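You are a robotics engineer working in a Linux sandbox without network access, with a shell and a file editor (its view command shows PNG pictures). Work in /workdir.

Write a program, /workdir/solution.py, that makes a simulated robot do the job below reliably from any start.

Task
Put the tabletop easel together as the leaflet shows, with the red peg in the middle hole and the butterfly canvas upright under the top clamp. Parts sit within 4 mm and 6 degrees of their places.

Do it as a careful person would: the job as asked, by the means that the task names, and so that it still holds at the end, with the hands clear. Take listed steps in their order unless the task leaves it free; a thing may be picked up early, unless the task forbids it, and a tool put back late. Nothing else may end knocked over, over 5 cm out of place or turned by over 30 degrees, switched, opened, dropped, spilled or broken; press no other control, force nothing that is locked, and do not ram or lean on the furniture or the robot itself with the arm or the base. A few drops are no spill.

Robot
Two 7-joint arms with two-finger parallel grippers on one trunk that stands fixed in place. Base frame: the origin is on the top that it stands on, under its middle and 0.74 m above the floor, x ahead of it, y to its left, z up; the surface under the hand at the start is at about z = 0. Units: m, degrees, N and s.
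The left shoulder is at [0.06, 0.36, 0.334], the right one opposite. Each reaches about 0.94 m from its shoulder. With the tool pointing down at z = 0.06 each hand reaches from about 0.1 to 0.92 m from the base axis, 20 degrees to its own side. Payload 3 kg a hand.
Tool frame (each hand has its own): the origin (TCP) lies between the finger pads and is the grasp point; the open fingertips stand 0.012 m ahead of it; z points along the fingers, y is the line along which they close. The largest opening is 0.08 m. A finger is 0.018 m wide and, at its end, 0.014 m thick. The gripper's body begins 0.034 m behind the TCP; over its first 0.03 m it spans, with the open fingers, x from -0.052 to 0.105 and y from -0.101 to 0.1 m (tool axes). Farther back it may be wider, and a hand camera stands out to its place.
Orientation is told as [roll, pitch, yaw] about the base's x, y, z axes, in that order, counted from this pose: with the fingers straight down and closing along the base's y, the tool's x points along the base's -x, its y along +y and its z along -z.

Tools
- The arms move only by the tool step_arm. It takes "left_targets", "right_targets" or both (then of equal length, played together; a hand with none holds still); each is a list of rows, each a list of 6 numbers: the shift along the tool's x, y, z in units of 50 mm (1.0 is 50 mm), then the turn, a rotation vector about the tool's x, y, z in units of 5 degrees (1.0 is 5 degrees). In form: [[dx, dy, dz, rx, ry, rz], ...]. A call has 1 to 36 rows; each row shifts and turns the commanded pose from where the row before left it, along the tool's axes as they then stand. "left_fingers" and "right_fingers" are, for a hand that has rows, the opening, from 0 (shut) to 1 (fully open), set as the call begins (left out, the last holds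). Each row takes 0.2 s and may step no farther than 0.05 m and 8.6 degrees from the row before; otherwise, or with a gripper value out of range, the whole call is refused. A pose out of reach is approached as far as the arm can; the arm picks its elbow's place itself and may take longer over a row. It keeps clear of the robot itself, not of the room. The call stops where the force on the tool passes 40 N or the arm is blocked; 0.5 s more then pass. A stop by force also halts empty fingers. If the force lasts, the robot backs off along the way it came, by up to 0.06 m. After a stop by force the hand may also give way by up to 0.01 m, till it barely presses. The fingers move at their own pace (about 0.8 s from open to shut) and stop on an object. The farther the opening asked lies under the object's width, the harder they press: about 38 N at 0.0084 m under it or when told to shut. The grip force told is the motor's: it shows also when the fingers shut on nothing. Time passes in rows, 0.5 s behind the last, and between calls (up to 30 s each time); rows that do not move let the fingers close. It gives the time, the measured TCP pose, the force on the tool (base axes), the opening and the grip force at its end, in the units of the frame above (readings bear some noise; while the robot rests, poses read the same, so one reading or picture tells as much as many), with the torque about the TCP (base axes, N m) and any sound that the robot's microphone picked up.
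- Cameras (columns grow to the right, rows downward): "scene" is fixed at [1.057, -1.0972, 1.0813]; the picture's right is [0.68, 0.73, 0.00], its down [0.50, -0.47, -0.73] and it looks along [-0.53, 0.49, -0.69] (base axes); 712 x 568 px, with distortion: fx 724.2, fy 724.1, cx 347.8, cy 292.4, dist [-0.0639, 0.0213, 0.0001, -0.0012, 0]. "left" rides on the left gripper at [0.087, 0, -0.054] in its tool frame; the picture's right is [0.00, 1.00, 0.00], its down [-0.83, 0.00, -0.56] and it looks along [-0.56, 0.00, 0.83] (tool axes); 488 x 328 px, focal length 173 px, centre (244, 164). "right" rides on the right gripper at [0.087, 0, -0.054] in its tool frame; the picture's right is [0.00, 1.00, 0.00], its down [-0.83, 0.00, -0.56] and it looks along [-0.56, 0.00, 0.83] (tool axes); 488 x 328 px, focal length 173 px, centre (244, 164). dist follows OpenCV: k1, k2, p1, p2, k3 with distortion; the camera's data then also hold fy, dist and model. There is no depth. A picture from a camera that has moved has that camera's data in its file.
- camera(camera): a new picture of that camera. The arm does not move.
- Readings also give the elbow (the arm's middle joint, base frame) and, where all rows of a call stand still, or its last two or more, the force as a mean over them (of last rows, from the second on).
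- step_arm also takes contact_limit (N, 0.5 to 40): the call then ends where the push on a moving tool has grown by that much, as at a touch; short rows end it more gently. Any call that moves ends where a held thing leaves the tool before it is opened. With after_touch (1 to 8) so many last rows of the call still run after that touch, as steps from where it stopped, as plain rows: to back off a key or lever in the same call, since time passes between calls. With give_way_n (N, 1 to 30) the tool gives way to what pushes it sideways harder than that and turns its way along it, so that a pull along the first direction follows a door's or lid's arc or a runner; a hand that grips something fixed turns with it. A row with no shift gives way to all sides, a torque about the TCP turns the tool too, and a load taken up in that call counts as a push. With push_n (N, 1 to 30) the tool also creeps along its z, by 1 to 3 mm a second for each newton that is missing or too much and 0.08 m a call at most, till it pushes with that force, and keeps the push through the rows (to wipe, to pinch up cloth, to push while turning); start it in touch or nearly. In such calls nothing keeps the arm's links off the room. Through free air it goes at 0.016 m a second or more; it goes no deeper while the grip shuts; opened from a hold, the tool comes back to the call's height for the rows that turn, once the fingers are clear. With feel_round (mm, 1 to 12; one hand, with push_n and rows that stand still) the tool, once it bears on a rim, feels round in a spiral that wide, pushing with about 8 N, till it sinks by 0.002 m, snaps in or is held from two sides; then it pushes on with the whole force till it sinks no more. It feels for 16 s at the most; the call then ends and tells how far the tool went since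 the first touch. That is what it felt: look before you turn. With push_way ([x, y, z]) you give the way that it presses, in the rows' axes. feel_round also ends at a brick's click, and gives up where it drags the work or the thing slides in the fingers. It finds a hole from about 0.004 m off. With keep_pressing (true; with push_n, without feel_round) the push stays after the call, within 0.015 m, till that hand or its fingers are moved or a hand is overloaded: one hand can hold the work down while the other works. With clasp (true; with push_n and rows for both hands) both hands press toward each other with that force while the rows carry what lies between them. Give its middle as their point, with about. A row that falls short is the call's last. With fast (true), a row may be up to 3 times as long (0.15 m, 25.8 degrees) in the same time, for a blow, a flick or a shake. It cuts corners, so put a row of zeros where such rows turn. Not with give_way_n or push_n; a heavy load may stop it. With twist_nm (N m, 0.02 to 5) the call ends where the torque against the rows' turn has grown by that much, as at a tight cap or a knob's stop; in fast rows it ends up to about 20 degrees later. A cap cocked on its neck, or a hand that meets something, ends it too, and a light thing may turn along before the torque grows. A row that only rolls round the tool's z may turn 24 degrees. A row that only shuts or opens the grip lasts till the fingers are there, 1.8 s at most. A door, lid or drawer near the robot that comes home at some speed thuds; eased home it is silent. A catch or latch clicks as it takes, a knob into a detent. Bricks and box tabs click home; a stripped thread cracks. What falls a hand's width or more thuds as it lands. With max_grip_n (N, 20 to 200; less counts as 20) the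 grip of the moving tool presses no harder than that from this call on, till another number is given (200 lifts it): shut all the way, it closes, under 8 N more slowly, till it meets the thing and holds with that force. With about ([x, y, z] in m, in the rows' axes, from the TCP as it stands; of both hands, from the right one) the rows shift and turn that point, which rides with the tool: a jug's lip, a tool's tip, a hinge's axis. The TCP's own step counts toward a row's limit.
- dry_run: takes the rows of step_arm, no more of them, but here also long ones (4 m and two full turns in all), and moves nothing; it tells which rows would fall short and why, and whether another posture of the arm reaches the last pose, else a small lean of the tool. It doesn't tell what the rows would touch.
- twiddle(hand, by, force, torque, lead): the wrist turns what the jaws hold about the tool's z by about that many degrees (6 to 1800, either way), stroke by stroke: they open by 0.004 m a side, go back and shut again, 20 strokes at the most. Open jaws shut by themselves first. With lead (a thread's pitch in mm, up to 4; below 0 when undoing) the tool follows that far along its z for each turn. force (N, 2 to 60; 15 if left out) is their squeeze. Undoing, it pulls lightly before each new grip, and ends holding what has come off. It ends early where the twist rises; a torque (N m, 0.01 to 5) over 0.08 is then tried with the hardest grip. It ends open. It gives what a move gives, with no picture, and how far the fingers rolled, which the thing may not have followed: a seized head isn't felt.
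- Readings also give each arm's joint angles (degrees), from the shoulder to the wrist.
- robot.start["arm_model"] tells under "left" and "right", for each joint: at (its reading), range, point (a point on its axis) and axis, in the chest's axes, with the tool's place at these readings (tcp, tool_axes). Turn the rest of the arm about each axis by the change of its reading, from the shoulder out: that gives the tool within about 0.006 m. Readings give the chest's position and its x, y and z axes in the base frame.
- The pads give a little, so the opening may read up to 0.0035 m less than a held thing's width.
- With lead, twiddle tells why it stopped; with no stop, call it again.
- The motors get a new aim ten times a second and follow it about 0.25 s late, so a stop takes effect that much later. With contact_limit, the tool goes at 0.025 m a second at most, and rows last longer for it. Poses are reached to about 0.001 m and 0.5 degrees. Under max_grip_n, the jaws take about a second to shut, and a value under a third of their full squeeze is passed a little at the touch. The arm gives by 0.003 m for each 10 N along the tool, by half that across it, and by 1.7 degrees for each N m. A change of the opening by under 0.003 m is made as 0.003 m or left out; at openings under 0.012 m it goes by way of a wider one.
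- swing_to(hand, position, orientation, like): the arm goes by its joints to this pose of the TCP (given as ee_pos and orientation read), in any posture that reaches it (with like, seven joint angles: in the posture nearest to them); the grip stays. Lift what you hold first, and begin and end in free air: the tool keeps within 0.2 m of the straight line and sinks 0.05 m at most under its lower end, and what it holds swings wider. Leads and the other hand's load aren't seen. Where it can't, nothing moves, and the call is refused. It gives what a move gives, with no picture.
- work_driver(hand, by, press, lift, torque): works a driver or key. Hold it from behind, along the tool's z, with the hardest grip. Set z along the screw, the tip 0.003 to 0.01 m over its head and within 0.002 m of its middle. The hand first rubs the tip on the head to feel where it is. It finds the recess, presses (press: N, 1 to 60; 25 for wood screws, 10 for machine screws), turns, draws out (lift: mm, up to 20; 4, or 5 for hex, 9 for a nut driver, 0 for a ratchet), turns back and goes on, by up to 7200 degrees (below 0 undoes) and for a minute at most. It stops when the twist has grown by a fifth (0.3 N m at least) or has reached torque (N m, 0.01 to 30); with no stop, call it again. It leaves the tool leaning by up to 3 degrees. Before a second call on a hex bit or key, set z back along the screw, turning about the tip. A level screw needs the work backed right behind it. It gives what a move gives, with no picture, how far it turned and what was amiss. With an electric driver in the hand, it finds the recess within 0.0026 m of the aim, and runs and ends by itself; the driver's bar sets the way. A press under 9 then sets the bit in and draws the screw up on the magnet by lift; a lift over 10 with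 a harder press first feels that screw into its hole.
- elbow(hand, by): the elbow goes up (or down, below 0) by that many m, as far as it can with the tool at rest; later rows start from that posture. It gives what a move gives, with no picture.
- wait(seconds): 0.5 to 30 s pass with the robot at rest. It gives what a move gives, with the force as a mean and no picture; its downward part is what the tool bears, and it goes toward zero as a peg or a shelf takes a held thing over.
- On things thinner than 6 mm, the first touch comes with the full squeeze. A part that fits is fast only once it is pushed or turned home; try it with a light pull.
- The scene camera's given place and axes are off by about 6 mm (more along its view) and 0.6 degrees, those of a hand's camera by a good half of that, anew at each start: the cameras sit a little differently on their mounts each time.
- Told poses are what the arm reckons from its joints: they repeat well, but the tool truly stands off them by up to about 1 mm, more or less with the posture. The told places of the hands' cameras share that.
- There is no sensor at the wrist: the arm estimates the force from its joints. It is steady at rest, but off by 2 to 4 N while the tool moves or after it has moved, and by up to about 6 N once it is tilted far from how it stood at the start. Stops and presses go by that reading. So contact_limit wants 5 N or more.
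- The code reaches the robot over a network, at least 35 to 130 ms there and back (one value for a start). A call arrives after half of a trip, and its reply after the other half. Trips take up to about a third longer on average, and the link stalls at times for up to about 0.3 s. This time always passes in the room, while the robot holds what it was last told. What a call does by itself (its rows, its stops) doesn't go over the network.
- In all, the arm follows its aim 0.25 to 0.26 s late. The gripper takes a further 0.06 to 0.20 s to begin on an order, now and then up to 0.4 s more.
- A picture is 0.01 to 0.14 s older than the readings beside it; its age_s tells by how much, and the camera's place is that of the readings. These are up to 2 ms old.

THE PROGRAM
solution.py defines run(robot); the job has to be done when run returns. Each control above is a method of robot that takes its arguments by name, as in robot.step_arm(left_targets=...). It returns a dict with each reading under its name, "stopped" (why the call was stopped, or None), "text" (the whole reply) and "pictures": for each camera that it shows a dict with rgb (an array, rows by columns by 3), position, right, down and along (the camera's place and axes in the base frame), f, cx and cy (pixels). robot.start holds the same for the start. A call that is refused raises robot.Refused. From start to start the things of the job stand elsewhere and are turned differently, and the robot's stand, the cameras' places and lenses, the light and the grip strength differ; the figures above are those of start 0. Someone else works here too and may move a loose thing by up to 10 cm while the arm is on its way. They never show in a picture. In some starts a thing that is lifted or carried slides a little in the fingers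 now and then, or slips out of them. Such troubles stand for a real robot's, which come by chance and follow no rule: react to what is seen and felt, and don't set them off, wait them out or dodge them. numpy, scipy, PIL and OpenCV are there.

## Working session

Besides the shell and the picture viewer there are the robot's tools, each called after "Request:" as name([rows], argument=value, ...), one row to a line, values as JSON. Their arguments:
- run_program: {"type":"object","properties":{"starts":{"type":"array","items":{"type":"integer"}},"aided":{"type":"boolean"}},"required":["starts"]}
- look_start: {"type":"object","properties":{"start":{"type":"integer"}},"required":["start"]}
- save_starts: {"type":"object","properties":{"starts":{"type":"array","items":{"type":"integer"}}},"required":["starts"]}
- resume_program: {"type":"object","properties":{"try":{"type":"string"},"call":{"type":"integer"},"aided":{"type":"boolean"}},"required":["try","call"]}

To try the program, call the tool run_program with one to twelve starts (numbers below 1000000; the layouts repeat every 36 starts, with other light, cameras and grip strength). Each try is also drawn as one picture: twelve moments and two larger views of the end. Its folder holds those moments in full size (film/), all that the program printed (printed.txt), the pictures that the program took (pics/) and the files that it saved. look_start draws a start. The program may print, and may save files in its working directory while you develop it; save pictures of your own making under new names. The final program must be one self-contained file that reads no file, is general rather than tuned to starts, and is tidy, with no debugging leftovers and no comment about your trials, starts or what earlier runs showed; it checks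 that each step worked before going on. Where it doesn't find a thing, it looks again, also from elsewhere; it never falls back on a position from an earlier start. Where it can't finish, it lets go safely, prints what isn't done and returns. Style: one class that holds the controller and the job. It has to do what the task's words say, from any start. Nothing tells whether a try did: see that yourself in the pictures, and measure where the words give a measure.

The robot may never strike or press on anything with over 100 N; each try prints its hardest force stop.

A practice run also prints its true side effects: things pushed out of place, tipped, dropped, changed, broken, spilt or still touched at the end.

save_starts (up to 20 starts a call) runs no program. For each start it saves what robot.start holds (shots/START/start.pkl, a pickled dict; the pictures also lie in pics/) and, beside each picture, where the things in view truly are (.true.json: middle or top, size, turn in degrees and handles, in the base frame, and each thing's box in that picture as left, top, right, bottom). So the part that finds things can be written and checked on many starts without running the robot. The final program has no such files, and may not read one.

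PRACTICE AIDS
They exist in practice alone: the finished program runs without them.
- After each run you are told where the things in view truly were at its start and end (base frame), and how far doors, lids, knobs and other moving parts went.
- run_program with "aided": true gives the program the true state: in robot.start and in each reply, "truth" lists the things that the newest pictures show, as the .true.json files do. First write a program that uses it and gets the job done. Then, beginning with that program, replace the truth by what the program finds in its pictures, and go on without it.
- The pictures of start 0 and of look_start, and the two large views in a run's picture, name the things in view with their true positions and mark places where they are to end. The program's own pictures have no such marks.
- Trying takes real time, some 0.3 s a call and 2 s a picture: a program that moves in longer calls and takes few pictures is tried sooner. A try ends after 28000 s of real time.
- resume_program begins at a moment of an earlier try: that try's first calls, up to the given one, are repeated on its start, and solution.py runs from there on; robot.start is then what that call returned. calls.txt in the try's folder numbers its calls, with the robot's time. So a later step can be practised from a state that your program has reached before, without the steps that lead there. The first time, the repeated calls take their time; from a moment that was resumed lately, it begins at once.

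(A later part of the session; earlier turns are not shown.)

```bash
cd /workdir; sed -n 505,742p dev/core.py
```

```text
        points = apply(pose, edges[:, 0])
        pixels = self.project(view, points)[0]
        along = self.project(view, points + np.cross(edges[:, 1], edges[:, 2]) @ pose[:3, :3].T)[0] - pixels
        along /= norm(along, axis=1, keepdims=True) + 1e-9
        across, steps = along[:, ::-1] * (1, -1), np.arange(-reach - 1, reach + 1.1, 0.5)
        outward = self.project(view, points + (edges[:, 1] + edges[:, 2]) @ pose[:3, :3].T)[0] - pixels
        across *= np.where((across * outward).sum(1, keepdims=True) < 0, -1, 1)
        line = pixels[:, None] + steps[:, None] * across[:, None]
        profile = sum(self.colours(view, line + k * along[:, None]) for k in (-1, 0, 1)) / 3
        contrast = 200 * norm(profile[:, 3:-1] - profile[:, 1:-3], axis=2) / (profile[:, 2:-2].mean(2) + 60)
        slope = norm(profile[:, 2:] ** 1.5 - profile[:, :-2] ** 1.5, axis=2)
        left, middle, right, steps = slope[:, :-2], slope[:, 1:-1], slope[:, 2:], steps[2:-2]
        merit = ((middle >= left) & (middle > right)) * np.minimum(contrast, 25) * np.exp(-1.4 * (steps / reach) ** 2)
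        if name == 'peg':
            # The glossy head mirrors things, so on it only a step from red to another colour counts.
            red = profile @ (1, -2, 1) / (profile.sum(2) + 20)
            beyond = np.pad(red, ((0, 0), (0, 2)), 'edge')[:, 6:]
            merit *= (edges[:, :1, 1] > 0) | (beyond < np.minimum(red[:, :-4] - 0.03, 0.07))
        pick = np.arange(len(points)), merit.argmax(1)
        shift = steps[pick[1]] + 0.25 * (left - right)[pick] / np.minimum((left - 2 * middle + right)[pick], -1e-6)
        weight = np.clip((contrast[pick] - 4) / 12, 0, 1) * (merit[pick] > 0)
        return pixels + (shift * (weight > 0))[:, None] * across, across, weight, (profile[..., 0] > 246).mean(1)

    def fit(self, views, groups, reaches=(6, 4, 2.5, 1.5), calibrate=False):
        """Fits things to the edges in the pictures, and with calibrate also the camera's seat on the hand.

        A group moves as one: it is a dict of guessed poses, a frame, and its slack in that frame.
        Returns the poses and their support, the share of the visible edges that the pictures bear out.
        """
        poses = {name: pose for group in groups for name, pose in group[0].items()}
        slack = np.concatenate([group[2] for group in groups] + [(4, 4, 8, 1, 1, 1) if calibrate else [1e-4] * 6])
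        state, mount = np.zeros(len(slack)), self.mount
        for reach in reaches:
            boxes = np.concatenate([pose @ SHAPES[name] for name, pose in {**self.poses, **poses}.items()
                                    if name != 'board' or name in poses])
            pairs = []
            for k, (members, frame, _) in enumerate(groups):
                for name, view in itertools.product(members, views):
                    edges = self.visible(view, name, poses[name], boxes)
                    if len(edges):
                        pairs.append((slice(6 * k, 6 * k + 6), frame, name, view, edges[:, 0],
                                      *self.match(view, name, poses[name], edges, reach)))
            for _ in range(3):
                matrix, vector = np.diag(slack ** -2.0), -state / slack ** 2
                for own, frame, name, view, points, found, across, weight, _ in pairs:
                    pixels, local, _ = self.project(view, apply(poses[name], points))
                    error = ((found - pixels) * across).sum(1)
                    pull = np.c_[across, -(across * local[:, :2]).sum(1) / local[:, 2]] * view['f'] / local[:, 2:]
                    to_frame = inv(frame) @ view['tool'] @ self.mount
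                    push, lever = pull @ to_frame[:3, :3].T, apply(to_frame, local) - state[own][:3]
                    jacobian = np.zeros((len(points), len(state)))
                    jacobian[:, own] = np.c_[push, np.radians(np.cross(lever, push))]
                    jacobian[:, -6:] = -np.c_[pull, np.radians(np.cross(local, pull))]
                    trust = weight / (1 + (4 * error / reach) ** 2)
                    # Blur makes a thing look a little fatter or thinner; that must not count as distance.
                    swell = trust @ jacobian / (trust.sum() + 1)
                    matrix += jacobian.T @ (trust[:, None] * (jacobian - swell))
                    vector += (jacobian - swell).T @ (trust * error)
                state += np.linalg.solve(matrix, vector)
                if calibrate:
                    self.mount = mount @ twist(state[-6:])
                for k, (members, frame, _) in enumerate(groups):
                    for name, pose in members.items():
                        poses[name] = frame @ twist(state[6 * k:6 * k + 6]) @ inv(frame) @ pose
        borne, count = 0, 10
        for _, _, name, view, points, found, across, weight, glare in pairs:
            error = ((found - self.project(view, apply(poses[name], points))[0]) * across).sum(1)
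            error -= np.clip(weight @ error / (weight.sum() + 5), -1, 1)
            # Edges that run in a rare direction count for more, as they alone tell a shift along the others.
            rarity = (((across @ across[::len(across) // 100 + 1].T) ** 8).mean(1) + 0.002) ** -0.5
            merit = weight * np.exp(-0.5 * (error / 0.6) ** 2)
            borne += len(points) * np.average(merit, weights=rarity)
            count += len(points) * np.average(1 - 0.6 * glare * (1 - merit), weights=rarity)
        return poses, borne / count

    def refit(self, views, members, frame, slack, shifts):
        """The best fit of a group from guesses that are shifted in its frame."""
        groups = [({name: guess @ inv(frame) @ pose for name, pose in members.items()}, guess, slack)
                  for guess in (frame @ twist(shift) for shift in shifts)]
        return max((self.fit(views, [group]) for group in groups), key=lambda option: option[1])

    @staticmethod
    def lying(name, pose, give=0):
        """The group for a thing that lies on the table, with at least so much give in its height and tilt."""
        height, tilt = {'ledge': (4, 8), 'clamp': (4, 8), 'canvas': (2, 2), 'peg': (0.3, 0.2)}.get(name, (1, 0.2))
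        tilt = tilt if name == 'peg' else max(tilt, give / 2)
        return {name: pose}, move(*apply(pose, MIDDLES[name])), (10, 10, max(height, give), tilt, tilt, 8)

    def neighbours(self, name):
        """The boxes of things that a part cannot overlap. A big part may have shoved the loose ones aside."""
        others = ['foot'] + list(STEPS[max(len(self.built), 1):]) * (name not in ('mast', 'canvas'))
        return np.concatenate([TABLE] + [self.poses[other] @ SHAPES[other] for other in others if other in self.poses.keys() - {name}])

    def sweep(self, views, name, rest, area, count, cell=2.5):
        """The places and headings in the area where the outline of a thing's top fits the pictures best."""
        points, normals = apply(rest, self.edges[name][:, 0]), self.edges[name][:, 1:] @ rest[:3, :3].T
        rim = (normals[:, :, 2].min(1) < 0.01) & (normals[:, :, 2].max(1) > 0.01)
        rim &= points[:, 2] < 1 if name == 'leaflet' else ~self.hidden(rest @ SHAPES[name], points + 0.25 * normals.sum(1), 1e4 * Z)
        pick = np.flatnonzero(rim)[::rim.sum() // 90 + 1]
        points, inward = points[pick], np.angle(-normals[pick].sum(1) @ (1, 1j, 0))
        # Wood may look lighter or darker than the table: with its angle doubled, an edge counts the same either way.
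        fold = 1 if name in TINTS else 2
        levels, pad = np.round(points[:, 2] / 4) * 4, int(norm(points[:, :2], axis=1).max() / cell) + 2
        xs, ys = (np.arange(area[i] - pad * cell, area[i + 1] + pad * cell, cell) for i in (0, 2))
        floor, slopes = np.stack(np.meshgrid(xs, ys, [0], indexing='ij'), -1).reshape(-1, 3), {}
        taken = self.hidden(self.neighbours(name), floor + max(levels.min() - 17, 0) * Z, 1e5 * Z).reshape(len(xs), -1)
        free = 1 - cv2.dilate(taken.astype(np.uint8), np.ones((3, 3)))
        for level in np.unique(levels):
            total = seen = 0
            for view in views:
                pixels, local, inside = self.project(view, floor + level * Z)
                image = self.colours(view, pixels.reshape(len(xs), -1, 2)) @ np.float32(TINTS.get(name, WOOD)).T
                slope = np.array(np.gradient(np.atleast_3d(cv2.GaussianBlur(image, (0, 0), 0.8)), axis=(0, 1)))
                weight = (inside & (pixels[:, 1] < 280)) * (300 / np.maximum(norm(local, axis=1), 100)) ** 4
                weight = np.float32(weight).reshape(len(xs), -1, 1)
                total = total + weight * slope / (norm(slope, axis=(0, 3))[..., None] + 6)
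                seen = seen + weight
            slope = (total[0] + 1j * total[1]) / (seen + 0.05)
            slope = free * (slope ** fold).sum(2) / (norm(slope, axis=2) + 1e-6) ** (fold - 1)
            slopes[level] = [cv2.GaussianBlur(np.float32(part), (0, 0), 0.8) for part in (slope.real, slope.imag)]
        rows, columns, found = len(xs) - 2 * pad, len(ys) - 2 * pad, []
        for yaw in np.arange(0, 360, np.clip(200 / pad, 2.5, 15)):
            spin, score = turn('z', yaw)[:2, :2].T, np.zeros((rows, columns), np.float32)
            cells = np.round(points[:, :2] @ spin / cell).astype(int) + pad
            for (i, j), normal, level in zip(cells, np.complex64(np.exp(1j * fold * (inward + np.radians(yaw)))), levels):
                for share, slope in zip((normal.real, normal.imag), slopes[level]):
                    score += share * slope[i:i + rows, j:j + columns]
            for _ in range(2):
                i, j = np.unravel_index(score.argmax(), score.shape)
                found.append((score[i, j], xs[i + pad], ys[j + pad], yaw))
                score[max(i - 6, 0):i + 7, max(j - 6, 0):j + 7] = -1e3
        best, half = [], 45 if name in TWINS and np.abs(rest[2, :3]).max() > 0.999 else 180
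        for _, x, y, yaw in sorted(found, reverse=True):
            if all(np.hypot(x - u, y - v) > 12 or abs((yaw - w + half) % (2 * half) - half) > 25 for u, v, w in best):
                best.append((x, y, yaw))
                if len(best) == count:
                    break
        return [move(x, y) @ turn('z', yaw) @ rest for x, y, yaw in best]

    def marks(self, views, name, pose):
        """From 0 to 1, how well the colours fit: the mast's dark holes, or the upright butterfly's spots and wings."""
        if name not in ('mast', 'canvas'):
            return 1.0
        shares = []
        for view in views:
            eye = apply(inv(pose), (view['tool'] @ self.mount)[:3, 3])
            if name == 'mast':
                points = [(0, 8 * np.sign(eye[1]), z + beside) for beside in (0, 12) for z in HOLES]
            else:
                points = [(side * x, -8.5, z) for x, z in ((23.5, 81), (32.5, 90), (30, 56)) for side in (-1, 1)]
            pixels, _, inside = self.project(view, apply(pose, points))
            red, green, blue = self.colours(view, pixels[None])[0].T
            if inside.all() and name == 'mast':
                shares.append(np.mean(red[:3] < 0.7 * red[3:]))
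            elif inside.all() and eye[1] < -0.2 * norm(eye):
                shares.append(np.mean([red[:2] > 1.4 * blue[:2], blue[2:4] > 1.15 * green[2:4],
                                       green[4:] > np.maximum(1.2 * red, 0.87 * blue)[4:]]))
        return max(shares, default=0.4 if name == 'canvas' else 0.0)

    def falls(self, name):
        poses = [(turn('xy', spin) @ inv(move(*MIDDLES[name])), height) for *spin, height in FALLS[name]]
        return [move(z=height - apply(pose, self.edges[name][:, 0])[:, 2].min()) @ pose for pose, height in poses]

    def search(self, views, name, rests, area=TABLE_TOP, give=0):
        """Finds a part in its berth or in an area, resting in one of these ways, and tells whether it did."""
        def rated(poses, support):
            free = self.gaps(poses[name] @ SHAPES[name], self.neighbours(name)).min() > -5
            return max(((free * support * (0.6 + 0.4 * self.marks(views, name, twin)), twin)
                        for twin in poses[name] @ TWINS.get(name, [move()])), key=lambda option: option[0])

        guesses = [self.poses.pop(name)] if name in self.poses else []
        if not views:
            return False
        guesses += [guess for rest in rests for guess in self.sweep(views, name, rest, area, 6)]
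        if name in BERTHS:
            guesses += [self.poses['board'] @ turn('z', spin) @ BERTHS[name] @ RESTS[name] for spin in (0, 180)]
        options = sorted((rated(*self.fit(views, [self.lying(name, guess, give)], (4, 3, 2, 1.5))) for guess in guesses),
                         key=lambda option: -option[0])
        for _, pose in options[:4] if name in ('ledge', 'clamp') or give else ():
            members, frame, slack = self.lying(name, pose, give)
            tilts = [(0, 0, 0, tilt.real, tilt.imag, 0) for tilt in 1.25 * slack[3] * np.exp(2j * np.pi * np.arange(6) / 6)]
            options.append(rated(*self.refit(views, members, frame, slack, tilts)))
        support, pose = max(options, key=lambda option: option[0])
        self.probe(f'found {support:.2f}')
        self.poses.update({name: pose} if support > 0.4 else {})
        if name == 'canvas':
            self.butterfly_seen = self.marks(views, name, pose) > 0.6
        return support > 0.4

    def look_round(self, outlooks, rise=0):
        """A view from each outlook that can be reached, raised by at least so much and out of the way of things."""
        views = []
        for place, heading, pitch in outlooks:
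            lowest = move(*place) @ turn('yz', (pitch, heading)) @ DOWN @ move(*-LENS)
            poses = np.array([move(z=height) @ lowest for height in range(rise, 200, 30)])
            for pose in poses[self.hand_gaps(poses, self.obstacles()) > 30][:1]:
                with contextlib.suppress(RuntimeError):
                    self.travel(pose)
                    views.append(self.look())
        return views

    def survey(self, rise):
        """Looks over the table from six sides, finds what is there and measures how the camera sits."""
        self.poses = {}
        views = self.look_round(OUTLOOKS, rise)
        if len(views) < 4:
            return False
        groups = [self.lying(name, self.sweep(views, name, RESTS[name], TABLE_TOP, 1)[0]) for name in ('board', 'foot')]
        self.poses.update(self.fit(views, groups, (8, 6, 4, 3, 2, 1.5), calibrate=True)[0])
        # Only the leaflet's lower edge is matched, which may be off lengthwise: so it is taken to be longer.
        self.poses['leaflet'] = self.sweep(views, 'leaflet', RESTS['leaflet'], TABLE_BACK, 1)[0] @ np.diag([1.7, 1, 1, 1])
        for name in ('canvas', 'mast', 'ledge', 'clamp', 'peg'):
            self.search(views, name, [RESTS[name]])
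        groups = [self.lying(name, pose) for name, pose in self.poses.items() if name != 'leaflet']
        poses, support = self.fit(views, groups, (2, 1.5), calibrate=True)
        self.poses.update(poses)
        self.probe(f'survey {support:.2f}')
        # The board's outline is the same both ways round, but the parts in their berths tell which it is.
        if sum(apply(inv(poses['board']) @ poses[name], MIDDLES[name]) @ BERTHS[name][:3, 3] for name in BERTHS if name in poses) < 0:
            self.poses['board'] = poses['board'] @ turn('z', 180)
        return support > 0.45

    # ---- Planning

    @staticmethod
    def grips(name):
        """Ways to hold a part: a cost, the tool's pose in the part's frame, and the width held."""
        if name == 'foot':
            return [(abs(tilt - 10) / 60, SOCKET @ pointing((0, 0, -17), -Z, ahead, tilt), 56 if ahead[1] else 40)
                    for ahead in (X, -X, Y, -Y) for tilt in (-30, -12, 0, 12, 30, 45)]
        if name == 'mast':
            return [(abs(tilt - 52) / 10 + abs(z - 276) / 20 + high / 3, pointing(z * Z + high * up, -up, -Z, tilt), 24 if up[1] else 16)
                    for up in (X, -X, Y, -Y) for z in (276, 280, 262) for tilt in (52, 45, 35) for high in (2, 7.5)]
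        if name == 'peg':
            return [(abs(tilt + 20) / 5 + height - 9, pointing((0, -16, height), -Z, -Y, tilt), 17)
                    for tilt in (-25, -20, -15) for height in (9, 9.8)]
        if name == 'ledge':
            return [(abs(tilt - 45) / 10 + abs(x - 62) / 10 + (z - 17) / 3, pointing((side * x, -19.9, z), -Z, -side * X, tilt), 32.2)
```

```bash
cd /workdir; cat dev/job.py
```

```text
    # ---- Keeping track

    def find(self, name, rise=0):
        """Looks for a part from above, round the hand and then over the whole table, and takes a closer look at it."""
        def round_about(x, y, height, corners):
            return [((np.clip(x, 200 + height / 2, 480) + u * height, y + v * height, height), -200 * v, 15) for u, v in corners]

        self.jaws(80)
        for outlooks in (round_about(*self.tool[:2, 3], 330, ((-0.1, 0.33), (0.1, -0.33))), OUTLOOKS[3:], OUTLOOKS[:3], OUTLOOKS):
            if self.search(self.look_round(outlooks, rise), name, self.falls(name), give=12):
                x, y, z = apply(self.poses[name], MIDDLES[name])
                views = self.look_round(round_about(x, y, 200 + z, ((-0.3, -0.3), (0.3, -0.3), (0.3, 0.3), (-0.3, 0.3))), rise)
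                if self.search(views, name, self.falls(name), (x - 110, x + 110, y - 110, y + 110), 12):
                    return
        raise LookupError(f'the {name} is not to be found')

    def flat(self, name):
        return name == 'canvas' and abs(self.poses[name][2, 1]) > 0.8

    def see_butterfly(self):
        """Tells whether it is known which way up the butterfly is. If need be, it looks at both faces of the canvas."""
        for heading, side in itertools.product((-90, 90, 0), (-1, 1)):
            if self.butterfly_seen or self.flat('canvas'):
                break
            views = self.look_round([(apply(self.poses['canvas'], (0, 110 * side, 65)) + 180 * Z, heading, 15)])
            self.poses['canvas'] = max(self.poses['canvas'] @ TWINS['canvas'], key=lambda twin: self.marks(views, 'canvas', twin))
            self.butterfly_seen = self.marks(views, 'canvas', self.poses['canvas']) > 0.6
        return self.butterfly_seen

    def find_easel(self):
        """Looks for the foot from over the mast's height; what is built on it goes with it."""
        foot = self.poses['foot']
        self.find('foot', 130)
        self.poses.update({part: self.poses['foot'] @ inv(foot) @ self.poses[part] for part in self.built[1:]})
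        self.easel_lost = False

    def measure_load(self, view):
        """Measures how the held part sits in the fingers, where it may have slid or swung."""
        name, load = self.held, {self.held: self.tool @ self.in_hand}
        if name == 'peg':
            poses, support = self.fit([view], [(load, self.tool @ move(z=9), (0.8, 1.5, 3, 0.2, 0.5, 0.2))], (8, 5, 3, 2, 1.5))
        else:
            poses, support = self.fit([view], [(load, self.tool, (1, 1, 1, 0.5, 1, 0.5))], (4, 3, 2.5, 2, 1.5, 1.5))
            downs = -(self.pickup[0] @ inv(self.in_hand))[2, :3], -self.tool[2, :3]
            for fars, pitches in (((0, 5, 11), (0, -6, 6, -13, 13)), ((0, 8, 16, 23), range(-40, 41, 8))):
                shifts = {(far * x, 0, far * z, 0, pitch, 0) for far in fars for x, _, z in downs for pitch in pitches}
                slid, better = self.refit([view], load, self.tool, (3, 1, 3, 1, 6, 1), shifts)
                self.probe(f'load {support:.2f} {better:.2f}')
                if better > support + min(0.02 + 0.01 * norm(untwist(inv(self.tool) @ slid[name] @ inv(self.in_hand))), 0.12):
                    poses, support = slid, better
                if support > 0.55:
                    break
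        self.probe(f'slid {untwist(inv(self.tool) @ poses[name] @ inv(self.in_hand))} {support:.2f}')
        if support < SEEN:
            raise RuntimeError(f'the {name} has shifted in the fingers')
        self.poses.update(poses)
        self.in_hand = inv(self.tool) @ poses[name]

    def measure_easel(self, view):
        """Measures where the easel stands and how its mast leans, and tells whether it is still about there."""
        foot, slack = self.poses['foot'], (4, 4, 0.5, 0.1, 0.1, 2)
        level = move(*foot[:2, 3]) @ turn('z', bearing(foot))
        easel = {'foot': level}
        easel.update({part: level @ PLACES['mast'][1] @ SAG @ inv(self.poses['mast']) @ self.poses[part] for part in self.built[1:]})
        poses, support = self.fit([view], [(easel, level, slack)])
        if support < 0.6 or self.misses:
            shifts = [(x, y, 0, 0, 0, yaw) for x in (0, -7, 7) for y in (0, -7, 7, 14) for yaw in (0, -4, 4)]
            shifted, better = self.refit([view], easel, level, slack, shifts)
            if better > support + 0.06:
                poses, support = shifted, better
        self.easel_lost = support < SEEN + 0.07
        if not self.easel_lost:
            self.poses.update(poses)
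            if 'mast' in easel:
                upper, socket = {part: poses[part] for part in self.built[1:]}, poses['foot'] @ SOCKET @ move(z=-20)
                self.poses.update(self.fit([view], [(upper, socket, (0.1, 0.1, 0.1, 1, 1, 1))])[0])
        return not self.easel_lost

    def measure_part(self, view, name):
        """Looks for a part at its place: its pose, whether it is seen, and its error as a share of what is allowed."""
        host, place = PLACES[name]
        goal = self.poses[host] @ place
        slack = {'mast': (0.3, 0.3, 0.5, 1, 1, 1), 'peg': (0.5, 3, 0.5, 1, 0.1, 1),
                 'canvas': (4, 2, 0.5, 1, 0.3, 1.5)}.get(name, (0.5, 0.5, 2, 1, 1, 1))
        poses, support = self.fit([view], [({name: goal}, goal, slack)])
        off = inv(goal) @ poses[name]
        error = max(norm(apply(off, MIDDLES[name]) - MIDDLES[name]) / 4, norm(untwist(off)[3:]) / 6)
        self.probe(f'misplacement {name} {error:.2f} {support:.2f}')
        return poses[name], support > SEEN, error

    def front_views(self):
        """Views of the whole easel from in front of it, taken one by one as they are wanted."""
        for side in (-110, 0):
            x, y, _ = self.poses['foot'][:3, :3] @ (side, -230, 0)
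            yield from self.look_round([(self.poses['foot'][:3, 3] + (x, y, 330), np.degrees(np.arctan2(-y, -x)), -15)])

    # ---- The job

    def pick_up(self, name):
        """Takes a part so that it can go into its place. If it lies badly for that, things are rearranged first."""
        for _ in range(8):
            self.target = name
            for part in STEPS[len(self.built):]:
                if part not in self.poses:
                    self.find(part)
            plan = (name != 'canvas' or self.see_butterfly()) and self.plan_grasp(name, self.grips(name), self.plan_placing)
            if plan:
                return self.take(name, *plan)
            if not self.rearrange(name):
                break
        raise RuntimeError(f'the {name} lies where it cannot be gripped')

    def rearrange(self, name):
        """Sets a part down better or, if it cannot be lifted, moves a neighbour out of the way."""
        if self.shift(name) or (self.flat(name) and (self.stand_up() or self.drag())):
            return True
        return any(self.shift(part) for part in self.hindrances(name))

    def shift(self, name):
        """Moves a part to a free spot, and tells whether there was a way to take it."""
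        plan = self.plan_grasp(name, self.holds(name), self.plan_parking)
        if plan:
            self.take(name, *plan)
            self.park(name)
        return bool(plan)

    def drag(self):
        """Drags the flat canvas some way under two fingertips, and tells whether there was a way to try it."""
        plan = self.plan_dragging()
        if not plan:
            return False
        (above, start, *_, end), posture = plan
        self.jaws(70)
        self.travel(above, posture)
        self.slide(start, 4, touch=7)
        way = self.line(self.aim, self.aim @ inv(start) @ end, 1.7, 1)
        self.follow([self.aim] * 6 + way, push_n=6, push_way=(-self.aim[2, :3]).tolist())
        self.slide(move(z=HOVER) @ self.tool)
        self.find('canvas')
        return True

    def stand_up(self):
        """Takes the flat canvas between both hands and stands it on its edge, and tells whether there was a way to try it."""
        plan = self.plan_clasping()
        if not plan:
            return False
        path, hands = plan
        try:
            for hand, (side, grip, posture) in reversed(hands.items()):
                self.use(hand)
                self.jaws(0)
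                self.travel(move(z=HOVER) @ path[0] @ move(x=10 * side) @ grip, posture)
            for hand, (side, grip, _) in hands.items():
                self.use(hand)
                beside = path[0] @ move(x=10 * side) @ grip
                if self.slide(beside, 4, touch=7) and self.tool[2, 3] > beside[2, 3] + 3:
                    raise RuntimeError('the fingers met something beside the canvas')
                self.slide(path[0] @ move(x=1.5 * side) @ grip, 2)
            self.clasp(path, hands)
        finally:
            for hand, (side, *_) in hands.items():
                self.use(hand)
                self.slide(move(*12 * side * path[1][:3, 0]) @ self.aim, 4)
            self.use('left')
            with contextlib.suppress(RuntimeError):
                self.travel(*PARKED)
            self.use('right')
        self.find('canvas')
        return True

    def clasp(self, path, hands):
        """Carries the canvas along the hinge's path. Rocking the hands against each other lets it swing down upright."""
        start, lifted, over, down = path
        steps = [(frame, 0) for frame in [start] * 9 + self.line(start, lifted, 5) + self.line(lifted, over, 8)]
        steps += [(over, min(11, (80 - k) / 3) * np.sin(k * np.pi / 8)) for k in range(80)]
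        steps += [(frame, 0) for frame in self.line(over, down, 3)]
        rows = {f'{hand}_targets': self.rows([frame @ turn('x', side * angle) @ move(*-grip[:3, 3]) @ grip for frame, angle in steps])
                for hand, (side, grip, _) in hands.items()}
        span = norm(hands['left'][1][:3, 3] - hands['right'][1][:3, 3])
        for k in range(0, len(steps) - 1, 10):
            stopped = self.step(**{key: value[k:k + 10] for key, value in rows.items()}, clasp=True, push_n=4,
                                about=(inv(hands['right'][1])[:3, 3] / 1000).tolist())['stopped']
            gap = 1000 * norm(np.subtract(self.reply['left_ee_pos'], self.reply['right_ee_pos']))
            self.probe(f'clasp {gap - span:.1f} {self.reply["left_wrist_force"]} {self.reply["right_wrist_force"]}')
            if stopped or abs(gap - span) > 10:
                raise RuntimeError('the canvas was lost between the hands')

    def park(self, name):
        cost, tool, posture = self.plan_parking(name, inv(self.in_hand), self.held_width)
        if np.isinf(cost):
            return self.put_back()
        self.travel(move(z=25) @ tool, posture)
        self.set_down(35)
        self.find(name)

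    def take(self, name, grip, slant, width, opening, posture):
        """Grips a part and lifts it, looking again on the way down in case it has been moved."""
        self.target = name
        self.jaws(opening)
        self.travel(self.backed(self.poses[name] @ grip @ slant, HOVER), posture)
        views, group = [], self.lying(name, self.poses[name], 0 if name == 'peg' else 2)
        for distance in (25, 0, None):
            views.append(self.look())
            poses = self.fit(views, [group], (6, 4, 2.5, 1.5, 1.5))[0]
            shift = norm(apply(poses[name], MIDDLES[name]) - apply(self.poses[name], MIDDLES[name]))
            if self.fit(views[-1:], [(poses, group[1], [0.2] * 6)], (1.5,))[1] < SEEN or shift > (4 if views[1:] else 8):
                raise RuntimeError(f'the {name} is not where it was')
            self.poses.update(poses)
            if distance is not None and self.slide(self.backed(self.poses[name] @ grip @ slant, distance), 4, touch=7):
                raise RuntimeError(f'the fingers met something on their way to the {name}')
        self.pickup = self.poses[name] @ grip @ slant @ inv(grip), posture
        off = untwist(inv(self.pickup[0] @ grip) @ self.tool) * (1, 0, 1, 0, 1, 0)
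        self.close_on(name, width, inv(grip @ twist(off)))
        if self.slide(move(z=20 if name == 'foot' else HOVER) @ self.aim, 10):
            raise RuntimeError(f'the {name} does not come free')

    def close_on(self, name, width, in_hand):
        self.jaws(0)
        if not -4.5 < self.opening - width < 2.5:
            raise RuntimeError(f'the fingers did not close on the {name}')
        self.held, self.held_width, self.in_hand = name, self.opening, in_hand

    def let_go(self, retreat):
        if self.held:
            self.poses[self.held], self.held = self.tool @ self.in_hand, None
        self.jaws(self.opening + 14)
        self.slide(retreat, 10)

    def withdraw(self):
        """Opens the empty hand and draws it away from whatever it may touch."""
        self.let_go(self.backed(self.aim, np.clip(250 - self.aim[2, 3], 0, HOVER)))

    def set_down(self, depth):
        """Lowers the hand by so much or until its load bears, and lets go."""
        goal = move(z=-depth) @ self.aim
        if self.slide(goal, 2, touch=5):
            self.slide(goal, 2, touch=8)
        self.let_go(self.backed(self.aim, HOVER))

    def put_back(self):
        tool, posture = self.pickup[0] @ inv(self.in_hand), self.pickup[1]
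        self.travel(move(z=HOVER) @ tool, posture)
        self.slide(move(z=20) @ tool, 4, touch=8)
        self.set_down(self.aim[2, 3] - tool[2, 3] + 1.5)

    def carry(self, pose, step, touch=None, about=(0, 0, 0)):
        """Moves the held part to a pose, and tells whether it was stopped."""
        return self.slide(pose @ inv(self.in_hand), step, touch, apply(self.in_hand, about))

    def held_point(self, frame, point=(0, 0, 0)):
        """Where a point of the held part is in a frame."""
        return apply(inv(frame) @ self.tool @ self.in_hand, point)

    def lower(self, goal, stages, seat=3.5, cants=(0, 0, 0)):
        """Lowers the held part along its axis, each stage to a height over the goal, and tells how high it ends.

        A touch within the seat ends it. Higher up the part may only stick, so it tries again, canted by each of these angles.
        """
        for height, step in stages:
            for attempt, cant in enumerate(cants):
                if cant:
                    level, middle = self.held_point(goal)[2], move(*apply(self.in_hand, (0, 0, 9)))
                    self.in_hand = middle @ turn('y', cant) @ inv(middle) @ self.in_hand
                    self.carry(goal @ move(z=level), 1)
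                stopped = self.carry(goal @ move(z=height), step, 7 if attempt else 5)
                self.probe(f'lower {height} {self.held_point(goal)} {stopped}')
                if not stopped or self.held_point(goal)[2] < seat:
                    break
            if stopped:
                break
        return self.held_point(goal)[2]

    def thread_on(self, goal, top):
        """Slides a collar over the mast's top and down to its seat. If it bears on the top, it is not pressed."""
        return (self.lower(goal, [(top - 8, 1.5)], cants=[0]) < top - 1.5
                and -7.5 < self.lower(goal, [(top - 12, 1.5), (5, 5), (-10, 1.5)], cants=(0, 0, 2.5, -5, 7.5, -10, 5)) < 4.5)

    def tip_in(self, goal, lean):
        """Sets the leaning mast's low corner into the socket, draws it into the socket's corner and rights it there."""
        corner, inset = (*lean * CORNER, 0), (6, 7.5, 4)[self.misses % 3]
        self.carry(self.leaning(goal, lean, LEAN, inset, 10), 1.5, 5)
        depth = SOCKET_DEPTH - self.held_point(goal, corner)[2] - 0.3
        self.probe(f'depth {depth:.1f}')
        # The arm gives as the corner is held back, which would lift it over the rim: so it is aimed deeper.
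        self.carry(self.leaning(goal, lean, LEAN, inset - 9, depth + 2.5), 1.5)
        self.carry(self.leaning(goal, lean, 0, inset - 9, depth + 0.5), 8, about=corner)
        height = SOCKET_DEPTH - depth - 10
        return (self.lower(self.leaning(goal, lean, 0, inset - 8, SOCKET_DEPTH), [(height, 1.5)]) < height + 3
                and abs(self.lower(self.leaning(goal, lean, 0, inset - 6.5, SOCKET_DEPTH), [(8, 4), (-9, 1.5)], 6)) < 6)

    def plug_in(self, goal):
        """Pushes the peg in. The easel gives way to a peg that misses the hole, so it has to be seen to stay put."""
        mast = self.poses['mast']
        self.poses.update(self.fit([self.look()], [({'mast': mast}, goal, (1, 0.1, 1.5, 0.1, 0.1, 0.1))], (2.5, 2, 1.5, 1.5))[0])
        spiral = 0.5 * np.sqrt(self.misses) * np.exp(2.4j * self.misses)
        goal = self.poses['mast'] @ move(spiral.imag, 0, 0.6 - spiral.real) @ inv(mast) @ goal
        easel = {part: self.poses[part] for part in self.built}
        self.carry(goal @ move(y=-25), 4)
        for short in (13, 1):
            self.carry(goal @ move(y=-short), 1.5)
            poses, support = self.fit([self.look()], [(easel, goal, (1.5, 1.5, 1.5, 1, 1, 1))], (4, 2.5, 1.5))
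            tip = self.held_point(poses['mast'] @ PLACES['peg'][1], (0, 20, 0))
            self.probe(f'tip {tip} {support:.2f}')
            if support < SEEN or tip[1] < 20 - short - 3:
                return False
        return True

    def bring(self, name):
        """Carries the held part into sight of its place and measures both: the goal, the lean and the entry."""
        cost, index, posture = self.plan_placing(name, inv(self.in_hand), self.held_width)
        if np.isinf(cost):
            raise RuntimeError(f'the {name} cannot reach its place as it is held')
        self.travel(self.approach(name, *self.goals(name)[index][1:], inv(self.in_hand))[0] @ inv(self.in_hand), posture)
        if self.built:
            view = self.look()
            self.measure_load(view)
            if not self.measure_easel(view):
                raise RuntimeError('the easel is not where it was')
        _, goal, lean = self.goals(name)[index]
        return goal, lean, self.approach(name, goal, lean, inv(self.in_hand))[1]

    def stand_foot(self):
        """Stands the foot where the arm can reach all round it."""
        goal = self.bring('foot')[0]
        self.lower(goal, [(-4, 1.5)])
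        self.let_go(self.aim @ move(z=-HOVER))
        poses, support = self.fit([self.look()], [({'foot': goal}, goal, (3, 3, 0.5, 0.2, 0.2, 2))])
        if support < SEEN:
            raise RuntimeError('the foot does not stand where it was put')
        self.poses.update(poses)

    def put(self, name):
        """Brings the held part to its place. It lets go only once the part is felt or seen to be home."""
        goal, lean, entry = self.bring(name)
        if self.carry(entry, 10, 8):
            raise RuntimeError(f'the {name} met something on its way')
        if name == 'mast':
            seated = self.tip_in(goal, lean)
        elif name == 'peg':
            seated = self.plug_in(goal)
        elif name == 'canvas':
            seated = -7.5 < self.lower(goal, [(-10, 1.5)]) < 4.5
        else:
            seated = self.thread_on(goal, MAST - PLACES[name][1][2, 3])
        if not (seated and self.release(name, goal)):
            axis = -goal[:3, 1] if name == 'peg' else goal[:3, 2]
            self.slide(move(*axis * (axis @ (entry - self.tool @ self.in_hand)[:3, 3] + 5)) @ self.aim, 4)
            raise RuntimeError(f'the {name} did not go into its place')

    def release(self, name, goal):
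        """Lets go and looks whether the part sits in its place. If it sits badly, it takes hold of it again."""
        host, place = PLACES[name]
        tool, posture, width, spin = self.aim, self.joints, self.held_width, inv(self.poses[host] @ place) @ goal
        self.let_go(tool @ move(z=-HOVER))
        self.poses[name] = goal
        for view in itertools.chain([self.look()], self.front_views()):
            self.measure_easel(view)
            pose, seen, error = self.measure_part(view, name)
            if seen and error < 0.8:
                self.poses[name] = pose if name in ('mast', 'canvas') else self.poses[host] @ place
                return True
        if not seen:
            raise RuntimeError(f'the {name} did not stay in its place')
        self.travel(tool @ move(z=-HOVER), posture)
        self.slide(tool, 4, touch=7)
        self.close_on(name, width, inv(self.tool) @ pose @ spin)
        return False

    def build(self, name):
        """Does one step of the leaflet, making good whatever goes wrong on the way."""
        self.target, self.misses, self.fumbles = name, 0, 0
        for _ in range(TRIES):
            try:
                if self.held and (self.held != name or self.misses % 2 == 0):
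                    self.put_back()
                if not self.held:
                    if self.fumbles:
                        self.withdraw()
                    if self.easel_lost:
                        self.find_easel()
                    self.pick_up(name)
                if name == 'foot':
                    self.stand_foot()
                else:
                    self.put(name)
                self.built.append(name)
                return
            except RuntimeError as trouble:
                print(f'Setback: {trouble}.')
                self.probe('entry')
                if self.held:
                    self.misses += 1
                else:
                    self.fumbles += 1
                    self.poses.pop(self.target, None)
        raise RuntimeError(f'the {name} would not go into its place')

    def inspect(self):
        """Steps back and looks at the finished easel: the parts that are not seen to be in their places."""
        doubtful = STEPS[1:]
        for view in self.front_views():
            self.measure_easel(view)
            verdicts = {name: self.measure_part(view, name) for name in doubtful}
            doubtful = [name for name, (pose, seen, error) in verdicts.items()
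                        if not seen or error > 1 or (name == 'canvas' and self.marks([view], name, pose) < 0.6)]
            if not doubtful:
                break
        return doubtful

    def probe(self, text):
        pass

    def prepare(self):
        self.use('left')
        if not self.swing(*PARKED):
            raise RuntimeError('the left arm cannot make way')
        self.use('right')
        if not any(self.survey(rise) for rise in (0, 40, 80)):
            raise LookupError('the board and the foot are not to be found')

    def give_up(self):
        """Puts down what the hand holds, where it came from or else straight below, and takes the hand away."""
        for way in (self.put_back, lambda: self.set_down(self.tool[2, 3])):
            with contextlib.suppress(RuntimeError):
                if self.held:
                    way()
        with contextlib.suppress(RuntimeError):
            self.withdraw()

    def run(self):
        try:
            self.prepare()
            for name in STEPS[len(self.built):]:
                self.build(name)
        except (RuntimeError, LookupError) as trouble:
            self.give_up()
            print(f'Stopped: {trouble}. Not in place: {", ".join(STEPS[len(self.built):])}.')
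            return
        doubtful = self.inspect()
        print(f'Put together, but not seen to be in place: {", ".join(doubtful)}.' if doubtful else 'The easel is put together.')


def run(robot):
    Easel(robot).run()
```

```bash
cd /workdir; cat dev/log.py; cat dev/n.sh dev/w.sh dev/ed.py
```

```text
import pickle, time, traceback, sys, copy
np.set_printoptions(suppress=True, linewidth=200, precision=1)
DROPS, SALT = {}, 0
STATE = ('poses', 'built', 'held', 'in_hand', 'held_width', 'mount', 'aim', 'pickup', 'misses', 'fumbles', 'easel_lost', 'target', 'butterfly_seen')
class Proxy:
    def __init__(s, robot, start): s._r, s.start, s.n, s.last = robot, start, 0, start
    def __getattr__(s, k):
        f = getattr(s._r, k)
        if k == 'Refused': return f
        def g(**a):
            s.n += 1; s.last = f(**a); return s.last
        return g
class Logged(Easel):
    def __init__(s, robot):
        s.L = []; s.notes = []; s.snaps = {}; s.reply = robot.start; s.stage = 'start'; s.t0 = time.process_time()
        super().__init__(robot)
    def note(s, *a):
        s.notes.append(f'[{s.robot.n} {s.stage}] ' + ' '.join(map(str, a)))
    def read(s, reply):
        old = s.reply; super().read(reply)
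        if old is reply: return
        if reply.get('stopped'): s.note('STOP', reply['stopped'][:110].replace('stopped in ', '').replace('(right hand)', ''), reply[s.hand + '_wrist_force'], 'w', round(s.opening, 1), reply['right_finger_force'], 'at', s.tool[:3, 3].round(), 't', reply['clock'])
        t = reply.get('text', '')
        for line in t.split('\n'):
            if 'sound' in line.lower() or 'heard' in line.lower(): s.note('SOUND', line)
    def look(s):
        v = super().look(); got = s.robot.last
        v['id'] = len(s.L)
        s.L.append(dict(pic=got['pictures']['right'], truth=got.get('truth'), stage=s.stage, tool=s.tool, opening=s.opening, mount=s.mount, before=dict(s.poses), held=s.held, in_hand=s.in_hand, built=list(s.built), call=s.robot.n,
                        read={k: x for k, x in s.reply.items() if k not in ('pictures', 'arm_model', 'truth')}))
        return v
    def fit(s, views, groups, *a, **k):
        poses, sup = super().fit(views, groups, *a, **k)
        if s.stage != 'survey' and not s.stage.startswith('search') and not s.stage.startswith('measure_load') and not s.quiet:
            s.L[views[-1]['id']].setdefault('after', {}).update(poses)
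            s.note('fit v', [v['id'] for v in views], f'{sup:.2f}', *['+'.join(g[0]) + f' {untwist(inv(g[1]) @ poses[n] @ inv(g[0][n]) @ g[1])}' for g in groups for n in list(g[0])[:1]])
        return poses, sup
    quiet = False
    def refit(s, views, members, frame, *a, **k):
        s.quiet = True; poses, sup = super().refit(views, members, frame, *a, **k); s.quiet = False; n = list(members)[0]
        if not s.stage.startswith('measure_load'):
            s.L[views[-1]['id']].setdefault('after', {}).update(poses)
            s.note('refit v', [v['id'] for v in views], f'{sup:.2f}', '+'.join(members), untwist(inv(frame) @ poses[n] @ inv(members[n]) @ frame))
        return poses, sup
    drop_at = None; dice = None
    def close_on(s, name, *a):
        super().close_on(name, *a); s.drop_at = None
        if s.dice is None: s.dice = np.random.default_rng([SALT, int(s.robot.start['pictures']['right']['rgb'].sum())]); s.dropped = set()
        if s.stage.startswith('take') and name not in s.dropped and s.dice.random() < DROPS.get(name, 0):
            s.drop_at = int(s.dice.integers(1, 5) if s.dice.random() < 0.4 else s.dice.integers(7, 75)); s.note('DROP planned', s.drop_at)
        s.dropped.add(name)
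    def follow(s, poses, **o):
        if s.held and s.drop_at is not None and not o:
            k = s.drop_at
            if len(poses) > k:
                s.drop_at = None; poses = list(poses)
                if k: super().follow(poses[:k])
                s.note('DROP', s.held, apply(s.tool @ s.in_hand, MIDDLES[s.held]).round())
                super().follow(poses[k:k + 2], right_fingers=(s.opening + 6) / 80)
                return super().follow(poses[k + 2:] or poses[-1:], right_fingers=0)
            s.drop_at -= len(poses)
        return super().follow(poses, **o)
    def slide(s, goal, *a, **k):
        r = super().slide(goal, *a, **k)
        s.note('slide', 'err', untwist(inv(s.aim) @ s.tool), 'F', s.reply[s.hand + '_wrist_force'], 'w', round(s.opening, 1), 'q', s.joints.round().astype(int), 'STOPPED' if r else '')
        return r
    def swing(s, pose, posture):
        r = super().swing(pose, posture)
        if not r: s.note('REFUSED', s.joints.round(), np.round(posture))
        elif np.abs(s.joints - posture).max() > 15: s.note('swing off', np.round(posture), s.joints.round())
        return r
    def route(s, a, b, obs):
        t = time.process_time(); r = super().route(a, b, obs)
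        if len(r) > 2: s.note('route', s.held, np.round(s.rate(r, obs), 2).tolist(), s.forward(r)[0][:, :3, 3].round().astype(int).tolist(), round(time.process_time() - t, 1))
        return r
    def probe(s, text):
        s.note('PROBE', text)
        if text == 'entry': s.look()
    def plan_grasp(s, name, *a):
        t = time.process_time(); r = super().plan_grasp(name, *a); s.note('grip', a[1].__name__, *([untwist(r[0]).round(), untwist(r[1])[3:].round(), r[2], r[3], r[4].round()] if r else []), round(time.process_time() - t)); return r
    def rel(s):
        return {n: untwist(inv(s.poses[h] @ P) @ s.poses[n]) for n, (h, P) in PLACES.items() if n in s.built and n in s.poses and h in s.poses}
def _wrap(m):
    def f(s, *a, **k):
        old, s.stage = s.stage, m + (' ' + a[0] if a and isinstance(a[0], str) else '')
        if m in ('pick_up', 'put', 'find', 'inspect', 'stand_foot'):
            s.snaps[s.robot.n] = copy.deepcopy({k: getattr(s, k) for k in STATE if hasattr(s, k)}); s.note('BEGIN')
        if m == 'measure_load': s.drop_at = None
        try: return getattr(Easel, m)(s, *a, **k)
        except (RuntimeError, LookupError) as e:
            if not hasattr(e, 'seen'):
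                e.seen = 1; s.note('TROUBLE', e)
                if isinstance(e, (IndexError, KeyError)): print('BUG', traceback.format_exc()[-700:])
            raise
        finally:
            if m == 'measure_load' and s.held: s.L[-1].setdefault('after', {})[s.held] = s.poses[s.held]
            if m == 'survey': s.note('mount', untwist(s.mount).round(2))
            s.stage = old
    if hasattr(Easel, m): setattr(Logged, m, f)
for _m in ('survey', 'find', 'search', 'take', 'put', 'measure_load', 'release', 'inspect', 'stand_foot', 'put_back', 'pick_up', 'park', 'stand_up', 'drag', 'see_butterfly'): _wrap(_m)
def run(robot):
    import builtins; out = builtins.print; said = []
    def quiet(*a):
        if said.count(a) < 2 and len(said) < 14 or not str(a[0]).startswith('Setback'): out(*a)
        said.append(a)
    globals()['print'] = quiet
    if RESUME:
        D = pickle.load(open(f'/workdir/runs/{RESUME[0]}/log.pkl', 'rb'))
        E = Logged(Proxy(robot, D['start'])); E.robot.n = RESUME[1]
        E.read(robot.start); E.use('right'); E.__dict__.update(D['snaps'][RESUME[1]]); E.prepare = lambda: None; E.butterfly_seen = D['snaps'][RESUME[1]].get('butterfly_seen', True); E.poses.pop('table', None)
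    else:
        E = Logged(Proxy(robot, robot.start))
    try: E.run()
    except Exception: print(traceback.format_exc()[-600:])
    finally:
        pickle.dump(dict(L=E.L, poses=E.poses, mount=E.mount, snaps=E.snaps, start=E.robot.start), open('log.pkl', 'wb'))
        open('notes.txt', 'w').write('\n'.join(E.notes) + '\n')
        print('built', len(E.built), 'cpu', round(time.process_time() - E.t0))
#!/bin/bash
# n.sh run pattern [count]
grep -E "$2" runs/$1/notes.txt | sed -E 's/ +/ /g; s/\[ /[/g; s/the force on the tool changed by as much as//; s/ q \[.*\]//; s/PROBE //' | cut -c1-130 | head -${3:-40}
#!/bin/bash
# w.sh run from to [exclude]
awk -F'[[ ]' -v a=$2 -v b=$3 '$2>=a && $2<=b' runs/$1/notes.txt | grep -vE "${4:-advance|BEGIN|route}" | sed -E 's/ +/ /g; s/\[ /[/g; s/the force on the tool changed by as much as//; s/ q \[.*\]//; s/PROBE //; s/row [0-9]+ : +was asked; the commanded pose now( l)?//' | cut -c1-140
class F:
    def __init__(s,p): s.p=p; s.c=open(p).read()
    def rep(s,a,b):
        assert a in s.c, a
        s.c=s.c.replace(a,b); return s
    def cut(s,a,b,new):
        i=s.c.index(a); j=s.c.index(b,i) if b else len(s.c); s.c=s.c[:i]+new+s.c[j:]; return s
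    def save(s): open(s.p,'w').write(s.c)
```

```bash
cd /workdir; sed -n 250,268p dev/core.py; dev/w.sh 052_start108 690 735 'advance' ; grep -nE "^(71[5-9]|72[0-7])" runs/052_start108/calls.txt | cut -c1-260
```

```text
        return balls

    def limbs(self, posture):
        """Boxes that stand for the arm from its shoulder to its fingertips."""
        cubes = self.balls(posture[None])[0] @ blocks(*np.outer(BALLS[:, 3], (-1, 1) * 3))
        return np.r_[cubes, self.forward(posture[None])[0][0] @ np.r_[HAND, WRIST, self.fingers(0, 80)]]

    def arm_gaps(self, postures, obstacles):
        """The clearance of elbow and forearm from the obstacles and from the wall behind them."""
        balls, radii = self.balls(postures)[:, BALLS[:, 0] >= 3], BALLS[BALLS[:, 0] >= 3, 3]
        return (np.minimum(self.gaps(balls, obstacles), balls[..., 0, 3] + 215) - radii).min(1)

    def posture(self, poses, obstacles, seeds=SEEDS):
        """The cost of following the poses in turn, and the best posture to begin in."""
        first = postures = seeds
        cost = np.zeros(len(seeds))
        for index, pose in enumerate(poses):
            before = postures
            postures, reached = self.inverse(pose, before, 20 if index else 40)
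[691 stand_up] route None [2.2, 0.0] [[550, 170, 550], [367, 273, 518], [357, 102, 318], [253, -9, 174], [343, -213, 84]] 0.6
[696 stand_up] slide err [0.8 -0.2 0.3 0.1 -0.1 0.1] F [0.4, 1.4, -0.6] w 0.0 
[697 stand_up] slide err [0. 0.1 -0.3 0.1 -0.2 0.1] F [1.9, 1.0, -2.3] w 0.0 
[698 stand_up] slide err [-0.3 -0.1 -0.2 -0.2 -0. -0.1] F [1.4, 0.9, 4.0] w 0.0 
[699 stand_up] slide err [-0.1 0. 0.2 -0. 0.1 -0.3] F [2.7, 1.5, 2.1] w 0.0 
[700 stand_up] clasp -1.9 [-0.3, 2.6, -1.3] [3.2, 0.7, -1.2]
[701 stand_up] clasp -2.3 [-2.1, 2.6, -3.0] [3.3, -1.8, -0.2]
[702 stand_up] clasp -2.0 [-2.1, 3.3, -2.6] [4.0, -2.7, -1.6]
[703 stand_up] clasp -2.0 [-0.6, 2.4, -2.7] [4.7, -0.9, -1.2]
[704 stand_up] clasp -2.1 [-2.6, 2.3, -2.0] [5.5, -0.4, 1.2]
[705 stand_up] clasp -2.8 [-2.7, 4.1, -0.9] [4.4, -1.7, 1.3]
[706 stand_up] clasp -1.4 [-1.0, 1.6, -3.0] [2.4, -2.2, -0.5]
[707 stand_up] clasp -1.6 [-1.6, 2.0, -2.2] [4.4, -0.8, 0.0]
[708 stand_up] clasp -2.0 [-2.7, 3.1, -1.5] [4.2, -1.3, 1.9]
[709 stand_up] clasp -2.4 [-2.2, 4.2, -1.9] [5.6, -0.9, 1.8]
[710 stand_up] clasp -2.1 [-0.9, 3.1, -1.7] [5.5, -0.1, 1.5]
[711 stand_up] clasp -1.9 [-2.4, 4.1, -2.5] [4.1, -1.5, 2.0]
[712 stand_up] clasp -2.3 [-3.0, 3.5, -0.6] [5.9, -1.7, 0.6]
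[713 stand_up] clasp -2.1 [-1.8, 3.0, -1.4] [5.2, -1.2, 2.2]
[714 stand_up] clasp -1.4 [-0.2, 1.9, 0.2] [5.8, -3.6, 4.7]
[715 stand_up] slide err [-0.5 0.7 0.7 -0. -0. -0.1] F [0.9, 0.1, -2.2] w 0.0 
[716 stand_up] slide err [0. -0.3 0. -0. -0. 0. ] F [-0.2, 0.2, 1.6] w 0.0 
[717 stand_up] slide err [0.3 0.5 -0.1 -0. -0. -0.1] F [1.6, 1.7, -1.0] w 0.0 
[717 stand_up] route None [2.16, 0.0] [[258, -225, 263], [314, 114, 509], [423, -70, 408], [484, 70, 497], [550, 170, 550]] 0.6
[719 stand_up] STOP stopped (left hand): the force on the tool passed its limit at 40 N (the readings are from after the stop); th [1.9, 1.8
[719 find canvas] BEGIN
[725 search] refit v [156, 157] 0.79 canvas [0. -0. -0. -0. -0. -0.]
[725 search] refit v [156, 157] 0.29 canvas [-0. -1.3 2.9 -12.5 1.2 0.1]
[725 search] refit v [156, 157] 0.27 canvas [1.7 1.3 4.4 -4.1 -0.4 0.8]
[725 search] refit v [156, 157] 0.37 canvas [-4.6 -6.5 0.5 -3.8 -2. -1.1]
[725 search] found 0.63
[726 find canvas] STOP stopped (left hand): the arm was blocked (forearm on something outside); the commanded pose is now the measure [0.5, 
[729 search] refit v [158] 0.82 canvas [0. 0. 0. -0. -0. 0.]
[729 search] refit v [158] 0.82 canvas [0. 0. 0. -0. -0. 0.]
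[729 search] refit v [158] 0.45 canvas [2.1 0.7 0.9 0.2 -1.3 2.6]
[729 search] refit v [158] 0.42 canvas [0.6 0.1 -0.4 -2.8 0.3 0.1]
[729 search] found 0.62
715:715 1397.5 s step_arm
716:716 1398.9 s step_arm
717:717 1401.0 s step_arm
718:718 1403.3 s swing_to
719:719 1404.9 s swing_to
720:720 1406.3 s step_arm
721:721 1408.3 s swing_to
722:722 1408.5 s camera
723:723 1410.6 s swing_to
724:724 1412.8 s swing_to
725:725 1412.9 s camera
726:726 1422.5 s swing_to
727:727 1424.5 s swing_to
```

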